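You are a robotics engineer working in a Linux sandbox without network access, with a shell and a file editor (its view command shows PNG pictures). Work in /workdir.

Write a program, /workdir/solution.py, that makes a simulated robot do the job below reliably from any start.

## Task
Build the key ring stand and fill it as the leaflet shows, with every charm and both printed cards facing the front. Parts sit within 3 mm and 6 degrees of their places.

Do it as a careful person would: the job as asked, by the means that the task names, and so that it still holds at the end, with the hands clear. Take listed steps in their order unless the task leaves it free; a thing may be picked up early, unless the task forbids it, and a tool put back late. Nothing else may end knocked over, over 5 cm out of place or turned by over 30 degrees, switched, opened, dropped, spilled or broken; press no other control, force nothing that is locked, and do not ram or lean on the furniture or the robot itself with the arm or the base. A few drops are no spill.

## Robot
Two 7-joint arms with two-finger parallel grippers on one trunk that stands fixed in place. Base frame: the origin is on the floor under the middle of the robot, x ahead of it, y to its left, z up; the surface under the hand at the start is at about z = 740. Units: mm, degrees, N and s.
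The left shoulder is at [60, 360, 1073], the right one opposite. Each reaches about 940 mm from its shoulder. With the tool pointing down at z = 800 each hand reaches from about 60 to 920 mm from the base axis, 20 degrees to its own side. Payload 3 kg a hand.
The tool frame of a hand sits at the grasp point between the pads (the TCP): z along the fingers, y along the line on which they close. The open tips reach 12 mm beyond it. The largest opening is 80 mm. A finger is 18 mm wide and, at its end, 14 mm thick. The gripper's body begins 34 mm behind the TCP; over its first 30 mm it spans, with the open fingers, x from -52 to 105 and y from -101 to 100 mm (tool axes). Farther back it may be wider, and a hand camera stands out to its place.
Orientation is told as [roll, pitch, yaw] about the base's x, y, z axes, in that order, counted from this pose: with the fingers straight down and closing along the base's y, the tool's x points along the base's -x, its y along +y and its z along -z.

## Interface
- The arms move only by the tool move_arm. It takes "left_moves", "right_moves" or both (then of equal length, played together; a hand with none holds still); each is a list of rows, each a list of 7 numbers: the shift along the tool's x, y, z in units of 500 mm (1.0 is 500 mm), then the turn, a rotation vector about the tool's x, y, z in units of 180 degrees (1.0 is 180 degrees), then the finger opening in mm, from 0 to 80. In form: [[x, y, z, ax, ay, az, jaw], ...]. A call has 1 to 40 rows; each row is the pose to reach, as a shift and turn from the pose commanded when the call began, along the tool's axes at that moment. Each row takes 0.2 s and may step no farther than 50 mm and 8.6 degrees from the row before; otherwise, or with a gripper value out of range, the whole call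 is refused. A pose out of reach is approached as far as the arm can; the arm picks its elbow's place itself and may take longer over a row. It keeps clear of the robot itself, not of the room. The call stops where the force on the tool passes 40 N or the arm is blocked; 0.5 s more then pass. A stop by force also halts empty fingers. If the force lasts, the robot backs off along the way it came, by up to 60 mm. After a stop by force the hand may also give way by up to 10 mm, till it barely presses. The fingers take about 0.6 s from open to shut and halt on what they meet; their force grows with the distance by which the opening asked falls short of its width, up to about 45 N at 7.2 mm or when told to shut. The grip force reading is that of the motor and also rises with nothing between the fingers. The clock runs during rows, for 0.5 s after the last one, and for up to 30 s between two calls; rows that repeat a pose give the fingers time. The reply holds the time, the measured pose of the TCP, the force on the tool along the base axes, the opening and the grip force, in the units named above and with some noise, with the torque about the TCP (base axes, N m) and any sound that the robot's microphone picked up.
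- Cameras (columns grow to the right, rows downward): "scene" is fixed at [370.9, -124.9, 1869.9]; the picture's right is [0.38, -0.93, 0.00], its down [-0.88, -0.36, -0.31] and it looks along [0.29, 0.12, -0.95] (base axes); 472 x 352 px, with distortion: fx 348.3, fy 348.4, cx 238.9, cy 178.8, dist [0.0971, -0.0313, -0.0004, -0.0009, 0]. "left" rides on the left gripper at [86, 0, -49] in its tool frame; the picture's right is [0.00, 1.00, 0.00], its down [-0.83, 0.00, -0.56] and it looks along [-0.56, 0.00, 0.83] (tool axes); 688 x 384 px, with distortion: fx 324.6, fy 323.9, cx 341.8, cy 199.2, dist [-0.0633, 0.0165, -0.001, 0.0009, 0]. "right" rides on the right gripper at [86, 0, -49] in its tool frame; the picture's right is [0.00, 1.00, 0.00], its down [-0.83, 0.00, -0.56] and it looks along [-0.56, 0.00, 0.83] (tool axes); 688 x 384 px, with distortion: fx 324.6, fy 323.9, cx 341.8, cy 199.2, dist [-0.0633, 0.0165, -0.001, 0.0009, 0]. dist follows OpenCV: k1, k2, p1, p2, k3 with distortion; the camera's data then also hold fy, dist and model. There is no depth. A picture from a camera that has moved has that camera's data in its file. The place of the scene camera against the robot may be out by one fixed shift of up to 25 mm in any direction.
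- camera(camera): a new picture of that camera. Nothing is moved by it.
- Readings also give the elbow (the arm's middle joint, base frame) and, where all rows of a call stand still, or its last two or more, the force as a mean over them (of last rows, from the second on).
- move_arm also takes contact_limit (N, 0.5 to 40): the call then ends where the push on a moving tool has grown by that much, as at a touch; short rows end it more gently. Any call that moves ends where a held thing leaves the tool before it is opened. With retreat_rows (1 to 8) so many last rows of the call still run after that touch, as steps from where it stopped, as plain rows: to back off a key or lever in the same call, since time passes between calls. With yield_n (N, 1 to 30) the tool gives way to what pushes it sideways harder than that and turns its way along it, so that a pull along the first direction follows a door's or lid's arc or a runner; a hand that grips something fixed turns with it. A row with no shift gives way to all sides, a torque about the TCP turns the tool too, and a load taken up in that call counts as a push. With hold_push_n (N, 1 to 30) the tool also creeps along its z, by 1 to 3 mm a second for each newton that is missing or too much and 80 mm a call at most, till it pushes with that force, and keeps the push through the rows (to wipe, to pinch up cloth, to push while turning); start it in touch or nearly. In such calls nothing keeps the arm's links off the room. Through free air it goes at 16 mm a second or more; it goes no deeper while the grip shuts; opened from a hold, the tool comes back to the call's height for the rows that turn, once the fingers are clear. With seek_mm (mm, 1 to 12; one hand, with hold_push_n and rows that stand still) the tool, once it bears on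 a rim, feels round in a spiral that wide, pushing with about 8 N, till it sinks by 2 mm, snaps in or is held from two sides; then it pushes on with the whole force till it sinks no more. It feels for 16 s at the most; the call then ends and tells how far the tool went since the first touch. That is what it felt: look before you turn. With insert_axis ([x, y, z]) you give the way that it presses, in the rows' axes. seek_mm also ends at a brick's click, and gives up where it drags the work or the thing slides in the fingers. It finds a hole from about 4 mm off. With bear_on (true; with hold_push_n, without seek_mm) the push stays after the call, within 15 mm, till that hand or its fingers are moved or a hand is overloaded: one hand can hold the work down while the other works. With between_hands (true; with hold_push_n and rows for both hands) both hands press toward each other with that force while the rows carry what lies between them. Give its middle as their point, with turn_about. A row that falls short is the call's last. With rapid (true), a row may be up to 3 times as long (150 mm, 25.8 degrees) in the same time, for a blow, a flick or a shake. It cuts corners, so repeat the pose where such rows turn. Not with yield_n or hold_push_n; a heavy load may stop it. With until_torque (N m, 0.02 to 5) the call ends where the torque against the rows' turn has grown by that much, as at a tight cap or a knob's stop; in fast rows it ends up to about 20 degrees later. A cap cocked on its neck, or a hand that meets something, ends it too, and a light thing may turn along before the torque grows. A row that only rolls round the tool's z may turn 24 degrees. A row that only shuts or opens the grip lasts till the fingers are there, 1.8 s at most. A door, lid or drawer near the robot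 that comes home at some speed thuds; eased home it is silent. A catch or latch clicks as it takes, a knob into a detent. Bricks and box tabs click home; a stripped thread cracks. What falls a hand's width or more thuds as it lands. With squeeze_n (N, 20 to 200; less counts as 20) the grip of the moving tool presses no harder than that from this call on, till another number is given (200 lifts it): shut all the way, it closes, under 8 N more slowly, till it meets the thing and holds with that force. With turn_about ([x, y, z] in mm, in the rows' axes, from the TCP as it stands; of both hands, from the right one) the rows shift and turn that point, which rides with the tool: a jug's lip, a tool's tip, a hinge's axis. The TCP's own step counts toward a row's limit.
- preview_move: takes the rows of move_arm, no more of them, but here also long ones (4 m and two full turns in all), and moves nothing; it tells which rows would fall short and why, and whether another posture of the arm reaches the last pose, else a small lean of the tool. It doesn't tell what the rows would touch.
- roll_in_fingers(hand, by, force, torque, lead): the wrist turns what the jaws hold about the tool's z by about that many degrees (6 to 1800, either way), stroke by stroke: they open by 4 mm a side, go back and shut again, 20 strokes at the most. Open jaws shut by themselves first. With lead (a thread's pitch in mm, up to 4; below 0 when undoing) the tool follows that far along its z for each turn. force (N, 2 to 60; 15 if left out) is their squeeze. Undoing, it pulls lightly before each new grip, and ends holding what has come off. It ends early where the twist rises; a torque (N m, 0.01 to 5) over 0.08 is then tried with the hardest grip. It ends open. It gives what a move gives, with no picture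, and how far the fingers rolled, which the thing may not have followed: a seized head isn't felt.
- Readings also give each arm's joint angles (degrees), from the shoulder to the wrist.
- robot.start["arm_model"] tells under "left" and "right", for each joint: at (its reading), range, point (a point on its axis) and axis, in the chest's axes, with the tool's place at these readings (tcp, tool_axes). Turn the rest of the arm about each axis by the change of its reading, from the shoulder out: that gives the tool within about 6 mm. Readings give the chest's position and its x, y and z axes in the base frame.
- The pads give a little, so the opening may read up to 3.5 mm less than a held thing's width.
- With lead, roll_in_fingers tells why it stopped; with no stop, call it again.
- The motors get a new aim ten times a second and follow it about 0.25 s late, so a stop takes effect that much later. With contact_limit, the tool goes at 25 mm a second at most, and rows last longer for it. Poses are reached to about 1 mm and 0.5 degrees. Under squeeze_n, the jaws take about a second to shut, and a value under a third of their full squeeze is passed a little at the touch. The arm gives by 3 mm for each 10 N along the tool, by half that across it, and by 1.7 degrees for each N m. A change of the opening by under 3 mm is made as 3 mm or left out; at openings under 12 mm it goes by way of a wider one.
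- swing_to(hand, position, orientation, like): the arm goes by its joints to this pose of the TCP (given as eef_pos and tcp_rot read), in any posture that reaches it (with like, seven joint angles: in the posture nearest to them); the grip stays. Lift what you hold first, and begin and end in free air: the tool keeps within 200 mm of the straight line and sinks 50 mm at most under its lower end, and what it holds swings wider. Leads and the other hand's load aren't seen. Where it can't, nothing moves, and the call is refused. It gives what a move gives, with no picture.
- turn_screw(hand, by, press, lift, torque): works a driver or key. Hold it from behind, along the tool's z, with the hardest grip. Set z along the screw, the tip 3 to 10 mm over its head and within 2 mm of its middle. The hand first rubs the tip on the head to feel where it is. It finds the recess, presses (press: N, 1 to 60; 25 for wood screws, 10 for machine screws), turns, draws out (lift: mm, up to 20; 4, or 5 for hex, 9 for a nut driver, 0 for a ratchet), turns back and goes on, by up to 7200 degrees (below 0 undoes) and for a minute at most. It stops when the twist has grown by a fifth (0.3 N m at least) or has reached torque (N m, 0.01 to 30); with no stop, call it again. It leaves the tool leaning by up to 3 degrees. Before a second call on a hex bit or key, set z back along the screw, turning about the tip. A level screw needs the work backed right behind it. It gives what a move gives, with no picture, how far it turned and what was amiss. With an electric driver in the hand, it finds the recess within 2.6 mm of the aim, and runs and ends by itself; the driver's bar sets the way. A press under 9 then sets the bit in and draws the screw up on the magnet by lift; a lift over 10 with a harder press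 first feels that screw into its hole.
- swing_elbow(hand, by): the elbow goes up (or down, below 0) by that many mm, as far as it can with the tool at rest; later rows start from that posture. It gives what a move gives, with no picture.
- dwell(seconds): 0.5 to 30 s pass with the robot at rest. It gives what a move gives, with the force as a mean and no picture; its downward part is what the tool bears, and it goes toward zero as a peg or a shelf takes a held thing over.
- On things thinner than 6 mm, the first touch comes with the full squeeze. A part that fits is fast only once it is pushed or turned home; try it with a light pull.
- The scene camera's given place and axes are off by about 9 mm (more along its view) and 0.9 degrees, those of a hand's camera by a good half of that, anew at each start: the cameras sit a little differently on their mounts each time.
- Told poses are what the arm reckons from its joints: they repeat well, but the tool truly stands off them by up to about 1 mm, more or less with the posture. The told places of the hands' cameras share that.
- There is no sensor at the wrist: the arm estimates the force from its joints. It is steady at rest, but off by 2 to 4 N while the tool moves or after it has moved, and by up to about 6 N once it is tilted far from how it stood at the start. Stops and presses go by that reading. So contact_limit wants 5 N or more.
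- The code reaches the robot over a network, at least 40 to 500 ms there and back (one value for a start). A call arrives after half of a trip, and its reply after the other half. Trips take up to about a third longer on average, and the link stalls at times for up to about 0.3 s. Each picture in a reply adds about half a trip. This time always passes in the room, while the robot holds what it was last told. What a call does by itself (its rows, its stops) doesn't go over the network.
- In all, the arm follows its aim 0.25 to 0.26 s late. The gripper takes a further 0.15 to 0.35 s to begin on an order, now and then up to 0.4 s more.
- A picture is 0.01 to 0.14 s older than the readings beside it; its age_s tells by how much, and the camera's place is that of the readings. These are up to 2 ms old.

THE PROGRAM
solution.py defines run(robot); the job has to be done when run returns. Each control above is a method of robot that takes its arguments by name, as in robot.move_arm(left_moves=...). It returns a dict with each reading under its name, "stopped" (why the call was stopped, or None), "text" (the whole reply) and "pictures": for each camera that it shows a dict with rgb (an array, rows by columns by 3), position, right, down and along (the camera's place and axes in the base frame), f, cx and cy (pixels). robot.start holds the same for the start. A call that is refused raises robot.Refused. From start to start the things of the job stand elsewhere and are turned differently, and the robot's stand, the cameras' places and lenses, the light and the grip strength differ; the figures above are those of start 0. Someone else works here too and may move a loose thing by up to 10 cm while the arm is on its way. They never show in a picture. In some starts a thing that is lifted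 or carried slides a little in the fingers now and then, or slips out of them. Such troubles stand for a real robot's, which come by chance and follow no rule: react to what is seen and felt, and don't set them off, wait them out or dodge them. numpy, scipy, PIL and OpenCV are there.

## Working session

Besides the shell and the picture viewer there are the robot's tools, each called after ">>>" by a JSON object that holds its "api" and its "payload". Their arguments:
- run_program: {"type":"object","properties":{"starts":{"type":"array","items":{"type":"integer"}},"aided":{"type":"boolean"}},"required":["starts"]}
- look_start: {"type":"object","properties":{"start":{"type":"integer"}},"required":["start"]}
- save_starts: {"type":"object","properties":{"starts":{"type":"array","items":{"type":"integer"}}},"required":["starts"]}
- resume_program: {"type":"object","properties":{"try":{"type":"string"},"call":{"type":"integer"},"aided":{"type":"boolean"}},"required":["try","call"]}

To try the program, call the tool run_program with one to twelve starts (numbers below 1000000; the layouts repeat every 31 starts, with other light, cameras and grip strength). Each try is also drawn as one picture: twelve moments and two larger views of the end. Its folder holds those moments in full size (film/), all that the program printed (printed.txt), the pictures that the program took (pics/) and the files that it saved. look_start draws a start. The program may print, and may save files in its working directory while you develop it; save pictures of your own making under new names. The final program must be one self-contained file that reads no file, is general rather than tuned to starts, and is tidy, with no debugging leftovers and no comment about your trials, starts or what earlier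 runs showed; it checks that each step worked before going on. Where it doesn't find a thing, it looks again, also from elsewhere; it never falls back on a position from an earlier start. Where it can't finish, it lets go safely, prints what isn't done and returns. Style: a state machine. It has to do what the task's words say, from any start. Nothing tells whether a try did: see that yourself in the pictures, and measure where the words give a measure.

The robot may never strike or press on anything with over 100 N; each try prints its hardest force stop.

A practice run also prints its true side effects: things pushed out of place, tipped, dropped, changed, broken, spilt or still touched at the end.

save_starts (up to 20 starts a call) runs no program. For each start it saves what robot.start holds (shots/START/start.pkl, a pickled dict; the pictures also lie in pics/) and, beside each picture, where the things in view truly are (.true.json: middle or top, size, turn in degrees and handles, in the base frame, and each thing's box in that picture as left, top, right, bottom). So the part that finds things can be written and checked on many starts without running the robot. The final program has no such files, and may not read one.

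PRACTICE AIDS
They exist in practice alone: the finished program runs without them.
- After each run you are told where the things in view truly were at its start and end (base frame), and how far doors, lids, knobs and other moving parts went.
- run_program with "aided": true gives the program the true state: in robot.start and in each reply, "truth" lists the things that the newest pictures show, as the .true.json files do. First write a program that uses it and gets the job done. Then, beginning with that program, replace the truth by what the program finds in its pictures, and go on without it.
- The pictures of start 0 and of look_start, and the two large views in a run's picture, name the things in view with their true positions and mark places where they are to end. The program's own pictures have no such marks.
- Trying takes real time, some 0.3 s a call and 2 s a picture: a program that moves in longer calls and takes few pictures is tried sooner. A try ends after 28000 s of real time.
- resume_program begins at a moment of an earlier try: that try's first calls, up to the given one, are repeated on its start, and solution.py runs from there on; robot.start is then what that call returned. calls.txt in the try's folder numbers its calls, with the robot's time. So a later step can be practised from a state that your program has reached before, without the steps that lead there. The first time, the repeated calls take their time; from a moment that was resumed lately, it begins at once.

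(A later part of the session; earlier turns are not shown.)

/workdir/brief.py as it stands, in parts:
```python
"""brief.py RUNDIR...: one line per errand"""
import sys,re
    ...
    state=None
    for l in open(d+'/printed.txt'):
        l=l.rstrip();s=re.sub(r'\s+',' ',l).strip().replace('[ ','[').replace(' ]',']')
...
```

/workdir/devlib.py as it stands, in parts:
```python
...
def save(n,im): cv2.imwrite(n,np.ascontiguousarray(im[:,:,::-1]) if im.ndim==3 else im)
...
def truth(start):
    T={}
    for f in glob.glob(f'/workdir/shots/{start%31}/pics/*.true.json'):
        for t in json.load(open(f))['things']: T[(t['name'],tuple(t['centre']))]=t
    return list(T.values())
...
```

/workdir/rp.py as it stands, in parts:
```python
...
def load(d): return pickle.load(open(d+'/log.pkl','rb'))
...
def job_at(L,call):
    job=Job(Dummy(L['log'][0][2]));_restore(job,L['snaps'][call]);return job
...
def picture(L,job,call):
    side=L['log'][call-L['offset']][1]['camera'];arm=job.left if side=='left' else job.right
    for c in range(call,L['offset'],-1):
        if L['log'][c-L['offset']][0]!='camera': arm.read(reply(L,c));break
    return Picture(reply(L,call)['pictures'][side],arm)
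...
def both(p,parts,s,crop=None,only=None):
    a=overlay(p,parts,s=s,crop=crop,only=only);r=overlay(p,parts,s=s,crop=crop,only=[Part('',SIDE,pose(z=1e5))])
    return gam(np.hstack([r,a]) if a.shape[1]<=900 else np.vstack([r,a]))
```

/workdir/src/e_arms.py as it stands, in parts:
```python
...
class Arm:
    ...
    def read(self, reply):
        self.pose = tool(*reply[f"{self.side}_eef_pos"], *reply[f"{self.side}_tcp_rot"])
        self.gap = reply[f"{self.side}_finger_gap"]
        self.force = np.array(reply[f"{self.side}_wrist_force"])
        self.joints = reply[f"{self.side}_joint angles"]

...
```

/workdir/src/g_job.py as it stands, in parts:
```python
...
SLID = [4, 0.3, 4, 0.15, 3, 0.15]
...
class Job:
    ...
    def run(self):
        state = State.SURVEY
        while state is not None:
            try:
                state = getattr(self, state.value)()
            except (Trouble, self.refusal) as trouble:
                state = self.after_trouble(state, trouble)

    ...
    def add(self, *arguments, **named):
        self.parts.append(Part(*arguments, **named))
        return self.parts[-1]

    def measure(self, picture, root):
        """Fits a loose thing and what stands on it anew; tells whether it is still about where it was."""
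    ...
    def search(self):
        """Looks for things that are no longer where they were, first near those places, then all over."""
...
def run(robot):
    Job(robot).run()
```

>>> {"api": "run_program", "payload": {"starts": [50,44,46,57,31,32]}}

```text
start 50: the program ran to its end; ended at 702 s after 500 calls; force stops 0; side effects: none; picture: runs/022_start50/film.png
truly, at the start (base frame, mm): key ring stand base middle [635.0, -62.0, 758.0], turned 0.0 degrees; stepped side middle [795.0, -280.0, 802.0], turned -90.0 degrees; stepped side middle [795.0, -350.0, 802.0], turned -90.0 degrees; slotted rail middle [572.0, -375.0, 761.0], turned -90.0 degrees; slotted rail middle [629.0, -375.0, 761.0], turned -90.0 degrees; slotted rail middle [686.0, -375.0, 761.0], turned -90.0 degrees; carded pig key ring middle [659.0, 188.0, 791.0], turned -90.0 degrees; carded pig key ring middle [584.0, 252.0, 791.0], turned -90.0 degrees; carded pig key ring middle [734.0, 316.0, 791.0], turned -90.0 degrees; carded bear key ring middle [584.0, 124.0, 791.0], turned -90.0 degrees; carded bear key ring middle [734.0, 188.0, 791.0], turned -90.0 degrees; carded bear key ring middle [659.0, 316.0, 791.0], turned -90.0 degrees; carded cat key ring middle [584.0, 316.0, 791.0], turned -90.0 degrees; carded cat key ring middle [659.0, 124.0, 791.0], turned -90.0 degrees; carded cat key ring middle [734.0, 252.0, 791.0], turned -90.0 degrees; carded frog key ring middle [659.0, 252.0, 791.0], turned -90.0 degrees
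truly, at the end (base frame, mm): key ring stand base middle [666.0, -55.0, 759.0], turned -88.0 degrees; stepped side middle [663.0, 29.0, 802.0], turned -88.0 degrees; stepped side middle [669.0, -141.0, 802.0], turned -88.0 degrees; slotted rail middle [617.0, -57.0, 795.0], turned -88.0 degrees; slotted rail middle [666.0, -56.0, 823.0], turned 92.0 degrees; slotted rail middle [714.0, -54.0, 851.0], turned -88.0 degrees; carded pig key ring middle [704.0, 31.0, 885.0], turned -88.0 degrees; carded pig key ring middle [609.0, 29.0, 829.0], turned -88.0 degrees; carded pig key ring middle [657.0, 29.0, 857.0], turned -88.0 degrees; carded bear key ring middle [610.0, -28.0, 829.0], turned -88.0 degrees; carded bear key ring middle [706.0, -26.0, 885.0], turned -88.0 degrees; carded bear key ring middle [659.0, -28.0, 857.0], turned -88.0 degrees; carded cat key ring middle [612.0, -85.0, 829.0], turned -88.0 degrees; carded cat key ring middle [660.0, -85.0, 857.0], turned -88.0 degrees; carded cat key ring middle [710.0, -82.0, 885.0], turned -88.0 degrees; carded frog key ring middle [710.0, -140.0, 885.0], turned -88.0 degrees
.17  0.4  -0.15  0.02 -0.09 -0.01]
      support red 0.85
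      fit red [-0.01  0.35 -0.83 -0.1  -0.28  0.26]
      support red 0.95
INSPECT red key ring in row 1 [-0.2  0.4 -0.1  0.  -0.1 -0. ] 0.85
      fit white [ 0.07  0.66 -0.18 -0.04 -0.07  0.05]
      support white 0.88
      fit white [0.85 0.59 0.9  0.22 0.42 0.35]
      support white 0.81
INSPECT white key ring in row 1 [ 0.1  0.7 -0.2 -0.  -0.1  0.1] 0.88
      fit red [ 0.41 -0.22  0.31  0.04  0.14 -0.01]
      support red 0.89
      fit red [ 0.23 -0.25  0.79 -0.02  0.24  0.05]
      support red 0.93
INSPECT red key ring in row 2 [ 0.4 -0.2  0.3  0.   0.1 -0. ] 0.89
      fit red [ 0.7   0.61  0.55 -0.08  0.22  0.01]
      support red 0.99
      fit red [ 0.64  0.53  1.07 -0.28  0.64  0.02]
      support red 0.99
INSPECT red key ring in row 3 [ 0.7  0.6  0.6 -0.1  0.2  0. ] 0.99
      fit white [-0.25 -0.4  -0.22  0.06 -0.09  0.  ]
      support white 0.86
      fit white [ 0.13 -0.29 -0.45  0.76 -0.04  0.18]
      support white 0.91
INSPECT white key ring in row 3 [-0.3 -0.4 -0.2  0.1 -0.1  0. ] 0.86
      fit white [ 0.34 -1.03  0.55  0.1   0.12  0.01]
      support white 0.8
      fit white [ 0.01 -1.04  1.01  0.35 -0.11  0.27]
      support white 0.86
INSPECT white key ring in row 2 [ 0.3 -1.   0.5  0.1  0.1  0. ] 0.8
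      fit blue [-0.01 -0.34 -0.06  0.06 -0.   -0.01]
      support blue 0.92
      fit blue [ 0.18 -0.27  1.84  0.23  0.35  0.05]
      support blue 0.87
INSPECT blue key ring in row 2 [-0.  -0.3 -0.1  0.1 -0.  -0. ] 0.93
      fit blue [-0.11 -0.08  0.02 -0.03 -0.05 -0.  ]
      support blue 0.81
      fit blue [-0.47 -0.35  0.44 -0.66 -0.9  -0.07]
      support blue 0.86
INSPECT blue key ring in row 3 [-0.1 -0.1  0.  -0.  -0.  -0. ] 0.81
      fit yellow [ 0.   -0.02 -0.05 -0.02 -0.02 -0.01]
      support yellow 0.88
      fit yellow [ 0.13 -0.11 -0.11 -0.25 -0.05 -0.08]
      support yellow 0.88
INSPECT yellow key ring in row 3 [ 0. -0. -0. -0. -0. -0.] 0.88
      fit yellow [ 0.09 -0.78 -0.16  0.14 -0.01 -0.04]
      support yellow 0.92
      fit yellow [ 0.26 -0.52 -0.09  0.69 -0.44 -0.27]
      support yellow 0.92
INSPECT yellow key ring in row 2 [ 0.1 -0.8 -0.2  0.1 -0.  -0. ] 0.92
  [finish]
    #499 700s move l n9 [ 639.7  240.6 1060.7] e [-0.3  0.6  0.7 -0.1  0.1 -0.1] F [-0.8 -3.  -1.4] gap 14.2 0.0 
    #500 702s swin l n0 [ 439.6  345.6 1059.8] e [-200.4  105.6   -0.2   -0.2    0.    -0.2] F [-1.  -1.2 -1.3] gap 14.2 0.1 
the stand is built and filled
END 702.4

start 44: the program ran to its end; ended at 763 s after 552 calls; force stops 0; side effects: none; picture: runs/022_start44/film.png
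truly, at the start (base frame, mm): key ring stand base middle [768.0, -1.0, 759.0], turned 173.0 degrees; stepped side middle [845.0, -180.0, 802.0], turned -90.0 degrees; stepped side middle [845.0, -250.0, 802.0], turned -90.0 degrees; slotted rail middle [617.0, -304.0, 761.0], turned -99.0 degrees; slotted rail middle [679.0, -275.0, 761.0], turned -90.0 degrees; slotted rail middle [736.0, -275.0, 761.0], turned -90.0 degrees; carded pig key ring middle [709.0, 288.0, 791.0], turned -90.0 degrees; carded pig key ring middle [634.0, 352.0, 791.0], turned -90.0 degrees; carded pig key ring middle [784.0, 416.0, 791.0], turned -90.0 degrees; carded bear key ring middle [634.0, 224.0, 791.0], turned -90.0 degrees; carded bear key ring middle [784.0, 288.0, 791.0], turned -90.0 degrees; carded bear key ring middle [709.0, 416.0, 791.0], turned -90.0 degrees; carded cat key ring middle [634.0, 416.0, 791.0], turned -90.0 degrees; carded cat key ring middle [709.0, 224.0, 791.0], turned -90.0 degrees; carded cat key ring middle [784.0, 352.0, 791.0], turned -90.0 degrees; carded frog key ring middle [709.0, 352.0, 791.0], turned -90.0 degrees
truly, at the end (base frame, mm): key ring stand base middle [688.0, 2.0, 759.0], turned -90.0 degrees; stepped side middle [687.0, -83.0, 802.0], turned -90.0 degrees; stepped side middle [688.0, 87.0, 802.0], turned -90.0 degrees; slotted rail middle [639.0, 2.0, 795.0], turned -90.0 degrees; slotted rail middle [688.0, 2.0, 823.0], turned -90.0 degrees; slotted rail middle [736.0, 2.0, 851.0], turned -90.0 degrees; carded pig key ring middle [731.0, 87.0, 885.0], turned -90.0 degrees; carded pig key ring middle [634.0, 87.0, 829.0], turned -90.0 degrees; carded pig key ring middle [683.0, 88.0, 857.0], turned -90.0 degrees; carded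 bear key ring middle [633.0, 30.0, 829.0], turned -90.0 degrees; carded bear key ring middle [730.0, 30.0, 885.0], turned -90.0 degrees; carded bear key ring middle [681.0, 30.0, 857.0], turned -90.0 degrees; carded cat key ring middle [633.0, -26.0, 829.0], turned -90.0 degrees; carded cat key ring middle [681.0, -27.0, 857.0], turned -90.0 degrees; carded cat key ring middle [729.0, -27.0, 885.0], turned -90.0 degrees; carded frog key ring middle [729.0, -84.0, 885.0], turned -90.0 degrees
15  0.61 -0.13 -0.03 -0.09 -0.  ]
      support red 0.94
      fit red [ 0.06  0.62 -0.25 -0.04 -0.32  0.03]
      support red 0.95
INSPECT red key ring in row 1 [-0.2  0.6 -0.1 -0.  -0.1 -0. ] 0.94
      fit white [ 0.49 -0.19  0.24  0.04  0.12  0.02]
      support white 0.89
      fit white [ 0.47 -0.07  0.35  0.31  0.17  0.29]
      support white 0.88
INSPECT white key ring in row 1 [ 0.5 -0.2  0.2  0.   0.1  0. ] 0.89
      fit red [ 0.36 -0.2   0.29  0.05  0.13 -0.01]
      support red 0.94
      fit red [ 0.11 -0.08  0.58  0.29  0.17 -0.07]
      support red 0.93
INSPECT red key ring in row 2 [ 0.4 -0.2  0.3  0.1  0.1 -0. ] 0.94
      fit red [ 0.2   0.34  0.19 -0.02  0.07  0.  ]
      support red 1.0
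      fit red [ 0.07  0.4   0.37  0.    0.03 -0.  ]
      support red 0.99
INSPECT red key ring in row 3 [ 0.2  0.3  0.2 -0.   0.1  0. ] 1.0
      fit white [-0.09  0.05 -0.24  0.01 -0.05  0.02]
      support white 0.88
      fit white [0.45 0.   1.37 0.09 0.75 0.12]
      support white 0.9
INSPECT white key ring in row 3 [-0.1  0.1 -0.2  0.  -0.1  0. ] 0.88
      fit white [ 0.01 -0.08 -0.08 -0.03  0.    0.03]
      support white 0.87
      fit white [ 0.53 -0.39  1.45 -0.22  1.03  0.17]
      support white 0.89
INSPECT white key ring in row 2 [ 0.  -0.1 -0.1 -0.   0.   0. ] 0.87
      fit blue [ 0.43  0.22  0.37 -0.07  0.14  0.01]
      support blue 0.91
      fit blue [ 0.11  0.05  0.86 -0.45 -0.09 -0.04]
      support blue 0.9
INSPECT blue key ring in row 2 [ 0.4  0.2  0.4 -0.1  0.1  0. ] 0.91
      fit blue [ 0.17 -0.5   0.14  0.05  0.05 -0.  ]
      support blue 0.79
      fit blue [ 0.2  -0.5   1.66  0.17  0.31  0.02]
      support blue 0.99
INSPECT blue key ring in row 3 [ 0.2 -0.5  1.7  0.2  0.3  0. ] 0.84
      fit yellow [ 0.35 -0.19  0.23  0.06  0.12 -0.02]
      support yellow 0.77
      fit yellow [ 0.42  0.2   1.84  1.43  0.91 -0.12]
      support yellow 0.94
INSPECT yellow key ring in row 3 [ 0.4  0.2  1.8  1.4  0.9 -0.1] 0.79
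      fit yellow [ 0.33  0.06  0.19  0.09  0.16 -0.03]
      support yellow 0.88
      fit yellow [ 0.28  0.43  0.6   0.73  0.45 -0.24]
      support yellow 0.85
INSPECT yellow key ring in row 2 [ 0.3  0.1  0.2  0.1  0.2 -0. ] 0.88
  [finish]
    #551 761s move l n8 [ 638.3  240.8 1059.5] e [-1.7  0.8 -0.5 -0.4  0.1  0.3] F [0.4 0.5 0.7] gap 14.4 0.0 
    #552 763s swin l n0 [ 440.   345.6 1060. ] e [-200.   105.6    0.     0.1   -0.1   -0.2] F [ 0.5 -1.   0.4] gap 14.4 0.1 
the stand is built and filled
END 762.7

start 46: the program ran to its end; ended at 812 s after 524 calls; force stops 0; side effects: none; picture: runs/022_start46/film.png
truly, at the start (base frame, mm): key ring stand base middle [660.0, -18.0, 759.0], turned -178.0 degrees; stepped side middle [795.0, -230.0, 802.0], turned -90.0 degrees; stepped side middle [795.0, -300.0, 802.0], turned -90.0 degrees; slotted rail middle [572.0, -325.0, 761.0], turned -90.0 degrees; slotted rail middle [629.0, -325.0, 761.0], turned -90.0 degrees; slotted rail middle [686.0, -325.0, 761.0], turned -90.0 degrees; carded pig key ring middle [659.0, 238.0, 791.0], turned -90.0 degrees; carded pig key ring middle [584.0, 302.0, 791.0], turned -90.0 degrees; carded pig key ring middle [734.0, 366.0, 791.0], turned -90.0 degrees; carded bear key ring middle [584.0, 174.0, 791.0], turned -90.0 degrees; carded bear key ring middle [734.0, 238.0, 791.0], turned -90.0 degrees; carded bear key ring middle [659.0, 366.0, 791.0], turned -90.0 degrees; carded cat key ring middle [584.0, 366.0, 791.0], turned -90.0 degrees; carded cat key ring middle [659.0, 174.0, 791.0], turned -90.0 degrees; carded cat key ring middle [734.0, 302.0, 791.0], turned -90.0 degrees; carded frog key ring middle [659.0, 302.0, 791.0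], turned -90.0 degrees
truly, at the end (base frame, mm): key ring stand base middle [653.0, -4.0, 759.0], turned -86.0 degrees; stepped side middle [659.0, -90.0, 802.0], turned -86.0 degrees; stepped side middle [648.0, 80.0, 802.0], turned -86.0 degrees; slotted rail middle [605.0, -7.0, 795.0], turned 94.0 degrees; slotted rail middle [653.0, -4.0, 823.0], turned -86.0 degrees; slotted rail middle [701.0, -1.0, 851.0], turned -86.0 degrees; carded pig key ring middle [691.0, 83.0, 885.0], turned -86.0 degrees; carded pig key ring middle [594.0, 78.0, 829.0], turned -86.0 degrees; carded pig key ring middle [642.0, 81.0, 857.0], turned -86.0 degrees; carded bear key ring middle [597.0, 21.0, 829.0], turned -86.0 degrees; carded bear key ring middle [693.0, 27.0, 885.0], turned -86.0 degrees; carded bear key ring middle [645.0, 24.0, 857.0], turned -86.0 degrees; carded cat key ring middle [602.0, -35.0, 829.0], turned -86.0 degrees; carded cat key ring middle [696.0, -29.0, 885.0], turned -86.0 degrees; carded cat key ring middle [649.0, -32.0, 857.0], turned -86.0 degrees; carded frog key ring middle [700.0, -88.0, 885.0], turned -86.0 degrees
fit red [ 0.49  0.58  0.07 -0.09  0.14  0.03]
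      support red 0.91
      fit red [ 0.59  0.34  0.06 -0.52  0.55  0.29]
      support red 0.98
INSPECT red key ring in row 1 [ 0.5  0.6  0.1 -0.1  0.1  0. ] 0.91
      fit white [ 0.21  0.55 -0.12 -0.03 -0.01  0.05]
      support white 0.88
      fit white [ 0.93  0.27  1.17 -0.01  1.26  0.18]
      support white 0.86
INSPECT white key ring in row 1 [ 0.2  0.5 -0.1 -0.  -0.   0.1] 0.88
      fit red [ 0.59  0.57  0.3   0.01  0.16 -0.  ]
      support red 0.89
      fit red [0.55 0.8  0.68 0.37 0.35 0.06]
      support red 0.8
INSPECT red key ring in row 2 [ 0.6  0.6  0.3  0.   0.2 -0. ] 0.89
      fit red [0.18 0.57 0.05 0.01 0.03 0.  ]
      support red 0.94
      fit red [ 0.37  0.8  -0.02  0.37  0.18  0.02]
      support red 0.94
INSPECT red key ring in row 3 [0.2 0.6 0.  0.  0.  0. ] 0.94
      fit white [-0.47 -0.53 -0.39  0.09 -0.18  0.  ]
      support white 0.83
      fit white [-0.03 -0.59 -0.73  0.66 -0.37  0.2 ]
      support white 0.74
INSPECT white key ring in row 3 [-0.5 -0.5 -0.4  0.1 -0.2  0. ] 0.83
      fit white [-0.19 -0.5  -0.19  0.1  -0.11  0.04]
      support white 0.87
      fit white [ 0.42 -0.6   1.48  0.16  0.84  0.2 ]
      support white 0.89
INSPECT white key ring in row 2 [-0.2 -0.5 -0.2  0.1 -0.1  0. ] 0.87
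      fit blue [ 0.57 -0.05  0.48  0.01  0.22  0.01]
      support blue 0.85
      fit blue [-0.01 -0.04  1.19  0.22  0.09  0.02]
      support blue 0.85
INSPECT blue key ring in row 2 [ 0.6 -0.   0.5  0.   0.2  0. ] 0.85
      fit blue [ 0.15 -0.04  0.26 -0.02  0.05  0.  ]
      support blue 0.72
      fit blue [-0.16 -0.07  1.75 -0.06 -0.31 -0.08]
      support blue 0.75
INSPECT blue key ring in row 3 [ 0.1 -0.   0.3 -0.   0.1  0. ] 0.72
      fit yellow [ 0.73 -0.51  0.6   0.05  0.24 -0.01]
      support yellow 0.65
      fit yellow [ 0.6  -0.37  1.36  0.68  0.61 -0.26]
      support yellow 0.76
INSPECT yellow key ring in row 3 [ 0.7 -0.5  0.6  0.   0.2 -0. ] 0.65
      fit yellow [-0.16 -0.42 -0.22  0.1  -0.03 -0.01]
      support yellow 0.88
      fit yellow [0.21 0.02 1.74 0.91 0.75 0.1 ]
      support yellow 0.89
INSPECT yellow key ring in row 2 [-0.2 -0.4 -0.2  0.1 -0.  -0. ] 0.88
  [finish]
    #523 810s move l n8 [ 639.2  240.3 1059.6] e [-0.8  0.3 -0.4 -0.1  0.2  0.2] F [-1.  -1.   1.1] gap 14.5 0.2 
    #524 812s swin l n0 [ 440.   345.3 1060.1] e [-200.   105.3    0.1    0.    -0.1   -0. ] F [-0.9  0.   0.1] gap 14.5 0.0 
the stand is built and filled
END 811.8

start 57: the program ran to its end; ended at 758 s after 495 calls; force stops 0; side effects: none; picture: runs/022_start57/film.png
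truly, at the start (base frame, mm): key ring stand base middle [685.0, -22.0, 759.0], turned 106.0 degrees; stepped side middle [795.0, -230.0, 802.0], turned -90.0 degrees; stepped side middle [795.0, -300.0, 802.0], turned -90.0 degrees; slotted rail middle [572.0, -325.0, 761.0], turned -90.0 degrees; slotted rail middle [617.0, -343.0, 761.0], turned 91.0 degrees; slotted rail middle [690.0, -366.0, 761.0], turned -90.0 degrees; carded pig key ring middle [659.0, 238.0, 791.0], turned -90.0 degrees; carded pig key ring middle [584.0, 302.0, 791.0], turned -90.0 degrees; carded pig key ring middle [734.0, 366.0, 791.0], turned -90.0 degrees; carded bear key ring middle [584.0, 174.0, 791.0], turned -90.0 degrees; carded bear key ring middle [734.0, 238.0, 791.0], turned -90.0 degrees; carded bear key ring middle [659.0, 366.0, 791.0], turned -90.0 degrees; carded cat key ring middle [584.0, 366.0, 791.0], turned -90.0 degrees; carded cat key ring middle [659.0, 174.0, 791.0], turned -90.0 degrees; carded cat key ring middle [734.0, 302.0, 791.0], turned -90.0 degrees; carded frog key ring middle [659.0, 302.0, 791.0], turned -90.0 degrees
truly, at the end (base frame, mm): key ring stand base middle [657.0, -6.0, 759.0], turned -89.0 degrees; stepped side middle [659.0, -91.0, 802.0], turned -88.0 degrees; stepped side middle [655.0, 79.0, 802.0], turned -88.0 degrees; slotted rail middle [705.0, -5.0, 851.0], turned -88.0 degrees; slotted rail middle [657.0, -6.0, 823.0], turned 92.0 degrees; slotted rail middle [609.0, -7.0, 795.0], turned -89.0 degrees; carded pig key ring middle [697.0, 80.0, 885.0], turned -88.0 degrees; carded pig key ring middle [600.0, 78.0, 829.0], turned -89.0 degrees; carded pig key ring middle [648.0, 79.0, 857.0], turned -88.0 degrees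; carded bear key ring middle [601.0, 22.0, 829.0], turned -89.0 degrees; carded bear key ring middle [698.0, 24.0, 885.0], turned -88.0 degrees; carded bear key ring middle [650.0, 23.0, 857.0], turned -88.0 degrees; carded cat key ring middle [603.0, -35.0, 829.0], turned -89.0 degrees; carded cat key ring middle [651.0, -35.0, 857.0], turned -88.0 degrees; carded cat key ring middle [699.0, -34.0, 885.0], turned -88.0 degrees; carded frog key ring middle [702.0, -90.0, 885.0], turned -89.0 degrees
0.29  0.05 -0.    0.02  0.  ]
      support red 0.81
      fit red [-0.05  0.35 -1.43  0.01 -0.45  0.03]
      support red 0.99
INSPECT red key ring in row 1 [-0.1  0.4 -1.4  0.  -0.4  0. ] 0.84
      fit white [ 0.02 -0.02  0.02  0.02 -0.05  0.01]
      support white 0.9
      fit white [ 0.14  0.06  0.18  0.08 -0.44  0.12]
      support white 0.93
INSPECT white key ring in row 1 [ 0.  -0.   0.   0.  -0.1  0. ] 0.9
      fit red [ 0.47 -0.3   0.3   0.07  0.14 -0.01]
      support red 0.91
      fit red [ 0.42 -0.14  0.53  0.5   0.25  0.03]
      support red 0.88
INSPECT red key ring in row 2 [ 0.5 -0.3  0.3  0.1  0.1 -0. ] 0.91
      fit red [ 0.23 -0.15  0.14  0.04  0.06  0.  ]
      support red 0.94
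      fit red [ 0.39 -0.08  0.07  0.3   0.31  0.04]
      support red 0.94
INSPECT red key ring in row 3 [ 0.2 -0.2  0.1  0.   0.1  0. ] 0.94
      fit white [ 0.28  0.63  0.06 -0.09  0.08  0.02]
      support white 0.91
      fit white [ 0.37  0.43 -0.02 -0.43  0.44  0.11]
      support white 0.9
INSPECT white key ring in row 3 [ 0.3  0.6  0.1 -0.1  0.1  0. ] 0.91
      fit white [-0.13  0.46 -0.28 -0.04 -0.11  0.04]
      support white 0.88
      fit white [0.59 0.3  1.22 0.05 0.81 0.13]
      support white 0.87
INSPECT white key ring in row 2 [-0.1  0.5 -0.3 -0.  -0.1  0. ] 0.88
      fit blue [ 0.45  0.42  0.38 -0.05  0.15 -0.  ]
      support blue 0.91
      fit blue [ 0.17  0.39  0.73 -0.09  0.12 -0.11]
      support blue 0.91
INSPECT blue key ring in row 2 [ 0.5  0.4  0.4 -0.1  0.1 -0. ] 0.91
      fit blue [ 0.06 -0.07  0.02 -0.    0.01 -0.  ]
      support blue 0.85
      fit blue [ 0.1  -0.1   0.04 -0.06 -0.03 -0.03]
      support blue 0.83
INSPECT blue key ring in row 3 [ 0.1 -0.1  0.  -0.   0.  -0. ] 0.85
      fit yellow [ 0.29 -0.06  0.17 -0.02  0.08 -0.02]
      support yellow 0.85
      fit yellow [ 0.42 -0.11  0.16 -0.24  0.36 -0.18]
      support yellow 0.86
INSPECT yellow key ring in row 3 [ 0.3 -0.1  0.2 -0.   0.1 -0. ] 0.85
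      fit yellow [ 0.27 -0.18  0.13  0.01  0.1   0.01]
      support yellow 0.84
      fit yellow [ 0.24 -0.17  0.48  0.    0.35  0.05]
      support yellow 0.79
INSPECT yellow key ring in row 2 [ 0.3 -0.2  0.1  0.   0.1  0. ] 0.84
  [finish]
    #494 756s move l n8 [ 640.2  240.8 1059.5] e [ 0.2  0.8 -0.5 -0.  -0.3 -0.2] F [ 0.6 -1.6  0.4] gap 14.0 0.1 
    #495 758s swin l n0 [ 440.6  344.6 1060.3] e [-199.4  104.6    0.3   -0.1   -0.1   -0. ] F [-0.9 -0.3  0.4] gap 14.0 0.1 
the stand is built and filled
END 758.2

start 31: the program ran to its end; ended at 762 s after 548 calls; force stops 0; side effects: none; picture: runs/022_start31/film.png
truly, at the start (base frame, mm): key ring stand base middle [711.0, -22.0, 759.0], turned 81.0 degrees; stepped side middle [795.0, -230.0, 802.0], turned -90.0 degrees; stepped side middle [795.0, -300.0, 802.0], turned -90.0 degrees; slotted rail middle [533.0, -331.0, 757.0], turned 90.0 degrees; slotted rail middle [629.0, -325.0, 761.0], turned -90.0 degrees; slotted rail middle [686.0, -325.0, 761.0], turned -90.0 degrees; carded pig key ring middle [659.0, 238.0, 791.0], turned -90.0 degrees; carded pig key ring middle [584.0, 302.0, 791.0], turned -90.0 degrees; carded pig key ring middle [734.0, 366.0, 791.0], turned -90.0 degrees; carded bear key ring middle [584.0, 174.0, 791.0], turned -90.0 degrees; carded bear key ring middle [734.0, 238.0, 791.0], turned -90.0 degrees; carded bear key ring middle [659.0, 366.0, 791.0], turned -90.0 degrees; carded cat key ring middle [584.0, 366.0, 791.0], turned -90.0 degrees; carded cat key ring middle [659.0, 174.0, 791.0], turned -90.0 degrees; carded cat key ring middle [734.0, 302.0, 791.0], turned -90.0 degrees; carded frog key ring middle [659.0, 302.0, 791.0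], turned -90.0 degrees
truly, at the end (base frame, mm): key ring stand base middle [654.0, -6.0, 759.0], turned -94.0 degrees; stepped side middle [659.0, 79.0, 802.0], turned -94.0 degrees; stepped side middle [648.0, -90.0, 802.0], turned -94.0 degrees; slotted rail middle [702.0, -9.0, 851.0], turned 86.0 degrees; slotted rail middle [606.0, -3.0, 795.0], turned -94.0 degrees; slotted rail middle [654.0, -5.0, 823.0], turned -94.0 degrees; carded pig key ring middle [702.0, 76.0, 885.0], turned -94.0 degrees; carded pig key ring middle [605.0, 84.0, 829.0], turned -94.0 degrees; carded pig key ring middle [652.0, 80.0, 857.0], turned -94.0 degrees; carded bear key ring middle [601.0, 26.0, 829.0], turned -94.0 degrees; carded bear key ring middle [697.0, 20.0, 885.0], turned -94.0 degrees; carded bear key ring middle [649.0, 23.0, 857.0], turned -94.0 degrees; carded cat key ring middle [599.0, -31.0, 829.0], turned -94.0 degrees; carded cat key ring middle [645.0, -33.0, 857.0], turned -94.0 degrees; carded cat key ring middle [693.0, -37.0, 885.0], turned -94.0 degrees; carded frog key ring middle [690.0, -94.0, 885.0], turned -94.0 degrees
   0.05 -0.05  0.12  0.02]
      support red 0.96
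      fit red [ 0.77 -0.28  0.93  0.04  1.13 -0.21]
      support red 0.85
INSPECT red key ring in row 1 [ 0.4 -0.2  0.  -0.1  0.1  0. ] 0.96
      fit white [-0.02 -0.22  0.02  0.03 -0.07  0.02]
      support white 0.93
      fit white [ 0.28  0.19 -2.24  0.92 -0.66  0.51]
      support white 0.9
INSPECT white key ring in row 1 [-0.  -0.2  0.   0.  -0.1  0. ] 0.93
      fit red [ 0.37  0.78  0.19 -0.01  0.1  -0.  ]
      support red 0.92
      fit red [ 0.29  0.97  0.36  0.25  0.14 -0.05]
      support red 0.89
INSPECT red key ring in row 2 [ 0.4  0.8  0.2 -0.   0.1 -0. ] 0.93
      fit red [ 0.04  0.32 -0.05  0.01 -0.01  0.  ]
      support red 0.95
      fit red [ 0.19  0.43 -0.13  0.2   0.04  0.07]
      support red 0.95
INSPECT red key ring in row 3 [ 0.   0.3 -0.   0.  -0.   0. ] 0.95
      fit white [-0.34 -0.41 -0.37  0.11 -0.15  0.01]
      support white 0.84
      fit white [ 0.09 -0.28 -1.08  0.54 -0.2   0.22]
      support white 0.86
INSPECT white key ring in row 3 [-0.3 -0.4 -0.4  0.1 -0.2  0. ] 0.84
      fit white [ 0.48  0.44  0.21 -0.02  0.09  0.03]
      support white 0.84
      fit white [ 0.44  0.55  0.47 -0.06 -0.2   0.24]
      support white 0.82
INSPECT white key ring in row 2 [ 0.5  0.4  0.2 -0.   0.1  0. ] 0.84
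      fit blue [ 0.29  0.25  0.31 -0.06  0.09  0.  ]
      support blue 0.9
      fit blue [-0.04  0.12  0.7  -0.22 -0.14 -0.05]
      support blue 0.91
INSPECT blue key ring in row 2 [ 0.3  0.2  0.3 -0.1  0.1  0. ] 0.9
      fit blue [-0.13 -0.14 -0.07  0.04 -0.04 -0.01]
      support blue 0.94
      fit blue [-0.24 -0.05 -0.02  0.28 -0.27 -0.07]
      support blue 0.94
INSPECT blue key ring in row 3 [-0.1 -0.1 -0.1  0.  -0.  -0. ] 0.94
      fit yellow [ 0.29 -0.86  0.01  0.12  0.1  -0.  ]
      support yellow 0.79
      fit yellow [ 0.32 -0.46  0.52  0.98  0.2  -0.1 ]
      support yellow 0.78
INSPECT yellow key ring in row 3 [ 0.3 -0.9  0.   0.1  0.1 -0. ] 0.79
      fit yellow [ 0.29  0.14  0.36 -0.01  0.08  0.  ]
      support yellow 0.85
      fit yellow [-0.16 -0.02  1.1   0.19 -0.74 -0.01]
      support yellow 0.84
INSPECT yellow key ring in row 2 [ 0.3  0.1  0.4 -0.   0.1  0. ] 0.85
  [finish]
    #547 760s move l n8 [ 639.9  240.2 1058.9] e [-0.1  0.2 -1.1 -0.2 -0.   0.2] F [-0.9  0.6  1.5] gap 14.2 0.1 
    #548 762s swin l n0 [ 439.6  345.1 1060.3] e [-200.4  105.1    0.3   -0.3   -0.2    0.1] F [0.2 2.  2.1] gap 14.2 0.0 
the stand is built and filled
END 761.5

start 32: the program ran to its end; ended at 743 s after 493 calls; force stops 0; side effects: none; picture: runs/022_start32/film.png
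truly, at the start (base frame, mm): key ring stand base middle [735.0, -30.0, 759.0], turned -90.0 degrees; stepped side middle [795.0, -230.0, 802.0], turned -90.0 degrees; stepped side middle [795.0, -300.0, 802.0], turned -90.0 degrees; slotted rail middle [540.0, -67.0, 760.0], turned 80.0 degrees; slotted rail middle [629.0, -325.0, 761.0], turned -90.0 degrees; slotted rail middle [686.0, -325.0, 761.0], turned -90.0 degrees; carded pig key ring middle [659.0, 238.0, 791.0], turned -90.0 degrees; carded pig key ring middle [584.0, 302.0, 791.0], turned -90.0 degrees; carded pig key ring middle [734.0, 366.0, 791.0], turned -90.0 degrees; carded bear key ring middle [584.0, 174.0, 791.0], turned -90.0 degrees; carded bear key ring middle [734.0, 238.0, 791.0], turned -90.0 degrees; carded bear key ring middle [659.0, 366.0, 791.0], turned -90.0 degrees; carded cat key ring middle [584.0, 366.0, 791.0], turned -90.0 degrees; carded cat key ring middle [659.0, 174.0, 791.0], turned -90.0 degrees; carded cat key ring middle [734.0, 302.0, 791.0], turned -90.0 degrees; carded frog key ring middle [659.0, 302.0, 791.0], turned -90.0 degrees
truly, at the end (base frame, mm): key ring stand base middle [703.0, -7.0, 759.0], turned -92.0 degrees; stepped side middle [701.0, -92.0, 802.0], turned -92.0 degrees; stepped side middle [706.0, 78.0, 802.0], turned -92.0 degrees; slotted rail middle [655.0, -5.0, 795.0], turned 88.0 degrees; slotted rail middle [703.0, -6.0, 823.0], turned -92.0 degrees; slotted rail middle [752.0, -9.0, 851.0], turned -92.0 degrees; carded pig key ring middle [750.0, 77.0, 885.0], turned -92.0 degrees; carded pig key ring middle [652.0, 81.0, 829.0], turned -92.0 degrees; carded pig key ring middle [700.0, 79.0, 857.0], turned -92.0 degrees;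 carded bear key ring middle [650.0, 25.0, 829.0], turned -92.0 degrees; carded bear key ring middle [746.0, 20.0, 885.0], turned -92.0 degrees; carded bear key ring middle [699.0, 23.0, 857.0], turned -92.0 degrees; carded cat key ring middle [648.0, -32.0, 829.0], turned -92.0 degrees; carded cat key ring middle [696.0, -34.0, 857.0], turned -92.0 degrees; carded cat key ring middle [744.0, -37.0, 885.0], turned -92.0 degrees; carded frog key ring middle [742.0, -94.0, 885.0], turned -92.0 degrees
8
      fit red [-0.05  0.25 -0.07  0.06 -0.05 -0.02]
      support red 0.91
      fit red [ 0.14  0.48 -0.52  0.53 -0.01 -0.21]
      support red 0.92
INSPECT red key ring in row 1 [-0.1  0.2 -0.1  0.1 -0.1 -0. ] 0.91
      fit white [0.22 0.1  0.02 0.04 0.01 0.01]
      support white 0.89
      fit white [ 0.52  0.53 -2.2   1.   -0.53  0.58]
      support white 0.9
INSPECT white key ring in row 1 [0.2 0.1 0.  0.  0.  0. ] 0.89
      fit red [ 0.31  0.2   0.17  0.02  0.08 -0.  ]
      support red 0.92
      fit red [0.29 0.36 0.29 0.3  0.06 0.03]
      support red 0.94
INSPECT red key ring in row 2 [ 0.3  0.2  0.2  0.   0.1 -0. ] 0.93
      fit red [ 0.15 -0.33  0.11  0.06  0.03 -0.  ]
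      support red 0.97
      fit red [ 0.25 -0.25  0.05  0.34  0.16  0.05]
      support red 0.97
INSPECT red key ring in row 3 [ 0.1 -0.3  0.1  0.1  0.  -0. ] 0.97
      fit white [-0.38 -0.35 -0.33  0.06 -0.14 -0.  ]
      support white 0.75
      fit white [ 0.14 -0.47 -0.81  0.67  0.08  0.17]
      support white 0.83
INSPECT white key ring in row 3 [-0.4 -0.4 -0.3  0.1 -0.1 -0. ] 0.75
      fit white [0.44 0.22 0.11 0.01 0.1  0.04]
      support white 0.9
      fit white [ 0.96  0.16  1.52 -0.17  1.4   0.28]
      support white 0.93
INSPECT white key ring in row 2 [0.4 0.2 0.1 0.  0.1 0. ] 0.9
      fit blue [ 0.59  0.56  0.5  -0.03  0.23  0.01]
      support blue 0.91
      fit blue [ 0.17  0.64  1.63  0.14  0.35 -0.03]
      support blue 0.96
INSPECT blue key ring in row 2 [ 0.6  0.6  0.5 -0.   0.2  0. ] 0.91
      fit blue [ 0.2  -0.62  0.2   0.03  0.06  0.01]
      support blue 0.88
      fit blue [ 0.22 -0.6   3.26  0.25  0.33  0.04]
      support blue 0.91
INSPECT blue key ring in row 3 [ 0.2 -0.6  0.2  0.   0.1  0. ] 0.88
      fit yellow [ 0.64 -0.75  0.38  0.09  0.2  -0.02]
      support yellow 0.71
      fit yellow [ 0.55 -0.29  1.49  1.19  0.8  -0.21]
      support yellow 0.83
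INSPECT yellow key ring in row 3 [ 0.6 -0.8  0.4  0.1  0.2 -0. ] 0.71
      fit yellow [-0.41 -0.09 -0.28  0.03 -0.16 -0.01]
      support yellow 0.99
      fit yellow [-0.02  0.12  1.12  0.35  0.33  0.12]
      support yellow 0.92
INSPECT yellow key ring in row 2 [-0.4 -0.1 -0.3  0.  -0.2 -0. ] 0.99
  [finish]
    #492 740s move l n7 [ 640.   240.4 1060.9] e [-0.   0.4  0.9  0.  -0.1 -0. ] F [-0.4 -0.7 -0.8] gap 14.2 0.1 
    #493 743s swin l n0 [ 440.1  345.4 1059.6] e [-199.9  105.4   -0.4   -0.1   -0.1   -0.1] F [ 0.7 -0.1 -1.2] gap 14.2 0.1 
the stand is built and filled
END 742.6
```

View /workdir/runs/022_start46/film.png

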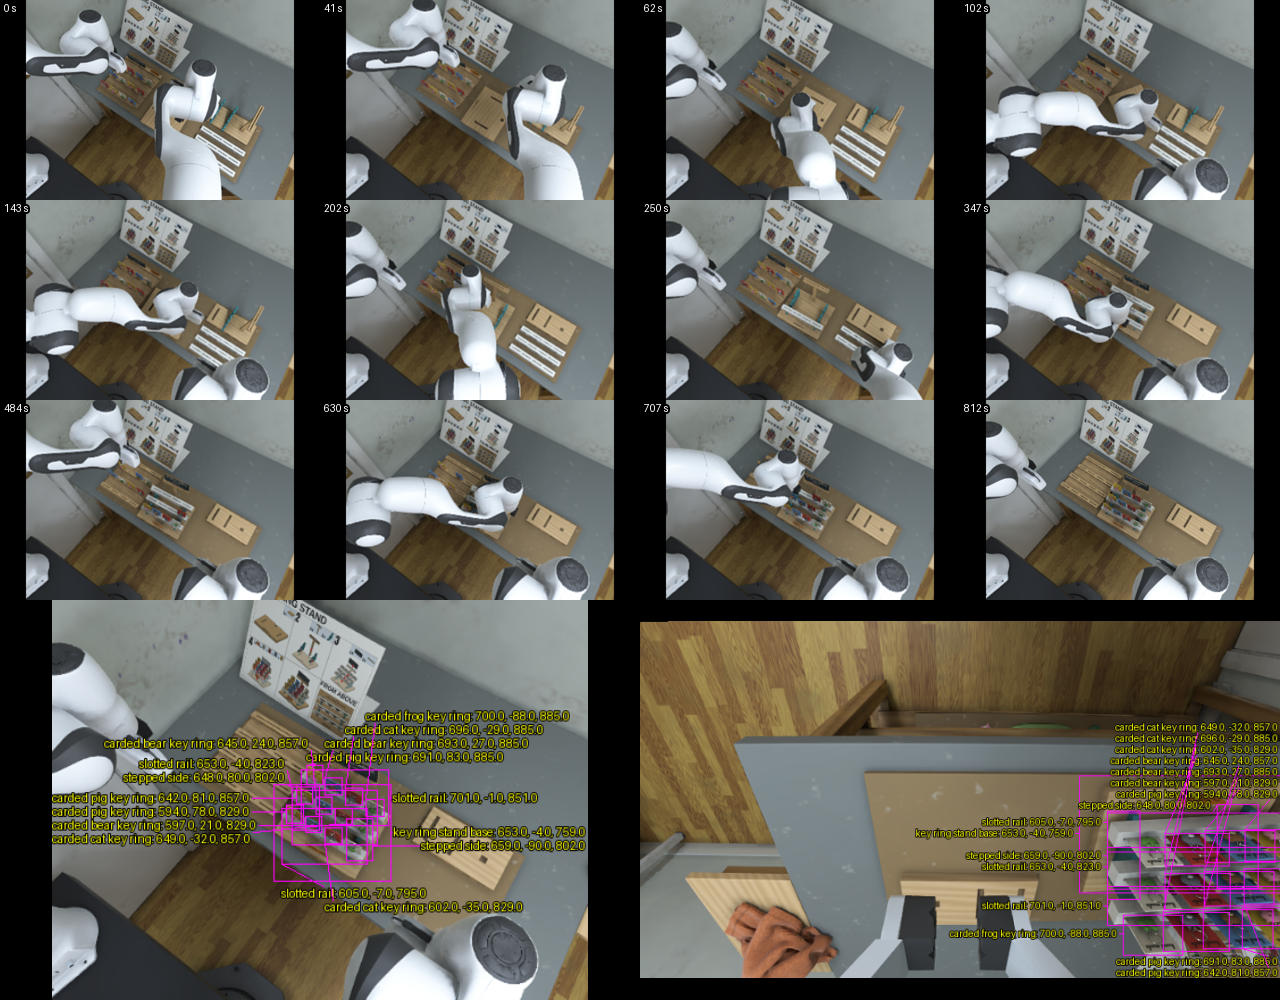

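```bash
cd /workdir; cat > odd.py <<'E'
"""odd.py RUNDIR...: only the errands with something unusual, and the final inspection's outliers"""
import sys,subprocess,re
for d in sys.argv[1:]:
    out=subprocess.run(['python','brief.py',d],capture_output=True,text=True).stdout.split('\n')
    n=sum(l.startswith('@') for l in out);o=sum(l.count(' o') for l in out if l.startswith('@'))
    txt=open(d+'/printed.txt').read()
    g=re.findall(r'gap 8\.\d (\d+)',txt)
    print(out[0],n,'errands; grip',g[0] if g else '?','circled',o,'|',txt.strip().split('\n')[-2][:150])
    for l in out[1:]:
        l=re.sub(r'\| INSPECT.*','',l)
        if re.search(r'!!|SLID|\[search|\[recover|\[retreat|\(d\d\d| \| | o.* o',l) or re.search(r'[ts]0\.[0-7]|G0\.[0-6]',l): print('   ',l[:330])
    for m in re.finditer(r'INSPECT (.*?) \[(.*?)\] (\S+)',txt):
        v=[abs(float(x)) for x in m[2].split()]
        if float(m[3])<.7 or max(v[:2])>1.3 or v[2]>2 or max(v[3:])>1.5: print('    I',m[1],m[2],m[3])
E
python odd.py runs/022_*
```

```text
== runs/022_start31 26 errands; grip 24 circled 0 | the stand is built and filled
    @158 right side -> right side 186s t0.97 s0.97 G0.35 SLID0.88(0.1,12.3,-0.3) c0.92
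    @226 left sign -> sign 283s t0.91 s0.96 G0.56 c0.96
    @279 left blue -> blue r1 358s t0.93 s0.97 G0.77 SLID0.89(5.0,-3.5,3.5) c0.96
    @330 left red -> white r2 426s t0.96 s0.90 G0.60 SLID0.75(0.4,2.1,-3.0) c0.90
    @405 left white -> white r3 541s t0.97 s0.85 G0.69 c0.85
    @475 left blue -> yellow r2 648s t0.97 s0.96 G0.71 SLID0.85(4.4,-1.1,3.3) c0.94
    @492 left blue -> blue r3 674s t0.89 s0.85 G0.69 c0.89
== runs/022_start32 26 errands; grip 41 circled 0 | the stand is built and filled
    @303 right red -> red r3 448s t0.93 s0.92 G0.54 | set_in: the red key ring in row 3 does not go in s0.90 G0.83 SLID0.96(-2.8,2.8,-3.2) c0.87
    I rail 3  0.5 -0.5  0.1  0.3  0.1 -0.1 0.69
    I sign -0.   0.  -2.2 -0.  -0.   0.  0.85
== runs/022_start44 28 errands; grip 26 circled 0 | the stand is built and filled
    I rail 3  0.7 -0.  -0.   0.1  0.1 -0.  0.64
    I sign -0.   0.  -2.2 -0.1 -0.   0.  0.85
== runs/022_start46 27 errands; grip 21 circled 1 | the stand is built and filled
    @92 left side -> drag 126s t0.97 [drag] d1.00(d11)
    @202 left sign -> sign 293s t0.93 s0.94 G0.60 SLID0.89(3.9,3.9,-0.9) c0.92
    @221 left price card -> price card 325s t0.95 s0.98 G0.71 SLID0.81(-2.2,3.5,-0.5) c0.99
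    @272 left red -> red r1 399s t0.91 s0.96 G0.68 c0.91
    @289 left white -> white r1 426s t0.93 s0.95 G0.59 c0.90
    @306 left red -> white r2 451s t0.96 s0.93 G0.68 c0.89
    @361 right red -> red r3 542s t0.89 s0.79 G0.85 c0.85
    @380 left white -> white r3 573s t0.96 s0.88 G0.68 c0.89
    @451 left blue -> yellow r2 689s t0.96 s0.95 G0.57 c0.88
    I rail 2  0.1 -0.2  0.   0.1 -0.2 -0.  0.69
    I rail 3  0.5  0.   0.2  0.4  0.1 -0.2 0.62
    I sign  0.  -0.   3.5 -2.1  0.   0.  0.74
    I yellow key ring in row 3  0.7 -0.5  0.6  0.   0.2 -0.  0.65
== runs/022_start50 27 errands; grip 39 circled 1 | the stand is built and filled
    @210 left blue -> blue r1 284s t0.87 s0.94 G0.68 c0.92
    @244 left white -> white r1 328s t0.92 s0.95 G0.69 c0.92
    I rail 2  0.3 -0.5  0.1 -0.2  0.2 -0.  0.69
== runs/022_start57 25 errands; grip 39 circled 1 | the stand is built and filled
    @174 left sign -> sign 258s t0.90 s0.94 G0.53 c0.91
    @439 left blue -> blue r3 667s t0.89 s0.82 G0.67 c0.82
    I left side  0.1 -0.4 -0.  -0.  -0.1  0.1 0.67
    I rail 2  0.5  0.1  0.2 -0.1  0.5 -0.  0.67
    I rail 3  0.4 -0.   0.  -0.   0.1  0.  0.66
    I sign -0.   0.  -2.7  0.  -0.  -0.  0.85
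```

```bash
cd /workdir && cat > t20.py <<'E'
from rp import *
seen=set()
for st in range(31):
    for t in truth(st):
        if t['name'] not in seen and ('sign' in t['name'] or 'price' in t['name'] or 'pig' in t['name'] or 'board' in t['name']): seen.add(t['name']);print(st,t)
ims=[]
for d in sys.argv[1:]:
    L=load(d);c=max(L['snaps']);job=job_at(L,c)
    k=max(i for i,(n,a,r) in enumerate(L['log']) if n=='camera');p=picture(L,job,k)
    job.measure(p,job.base)
    ims.append(both(p,job.parts,2,crop=(190,20,500,300)))
save('v/insp.png',np.vstack(ims))
E
python t20.py runs/022_start46 runs/022_start57
```

```text
0 {'name': 'carded pig key ring', 'centre': [659.0, 238.0, 791.0], 'size': [46.0, 11.0, 66.0], 'yaw': -90.0, 'tilt': 3, 'foot_top_z': [757.0, 824.0], 'box': [298, 226, 335, 254]}
```

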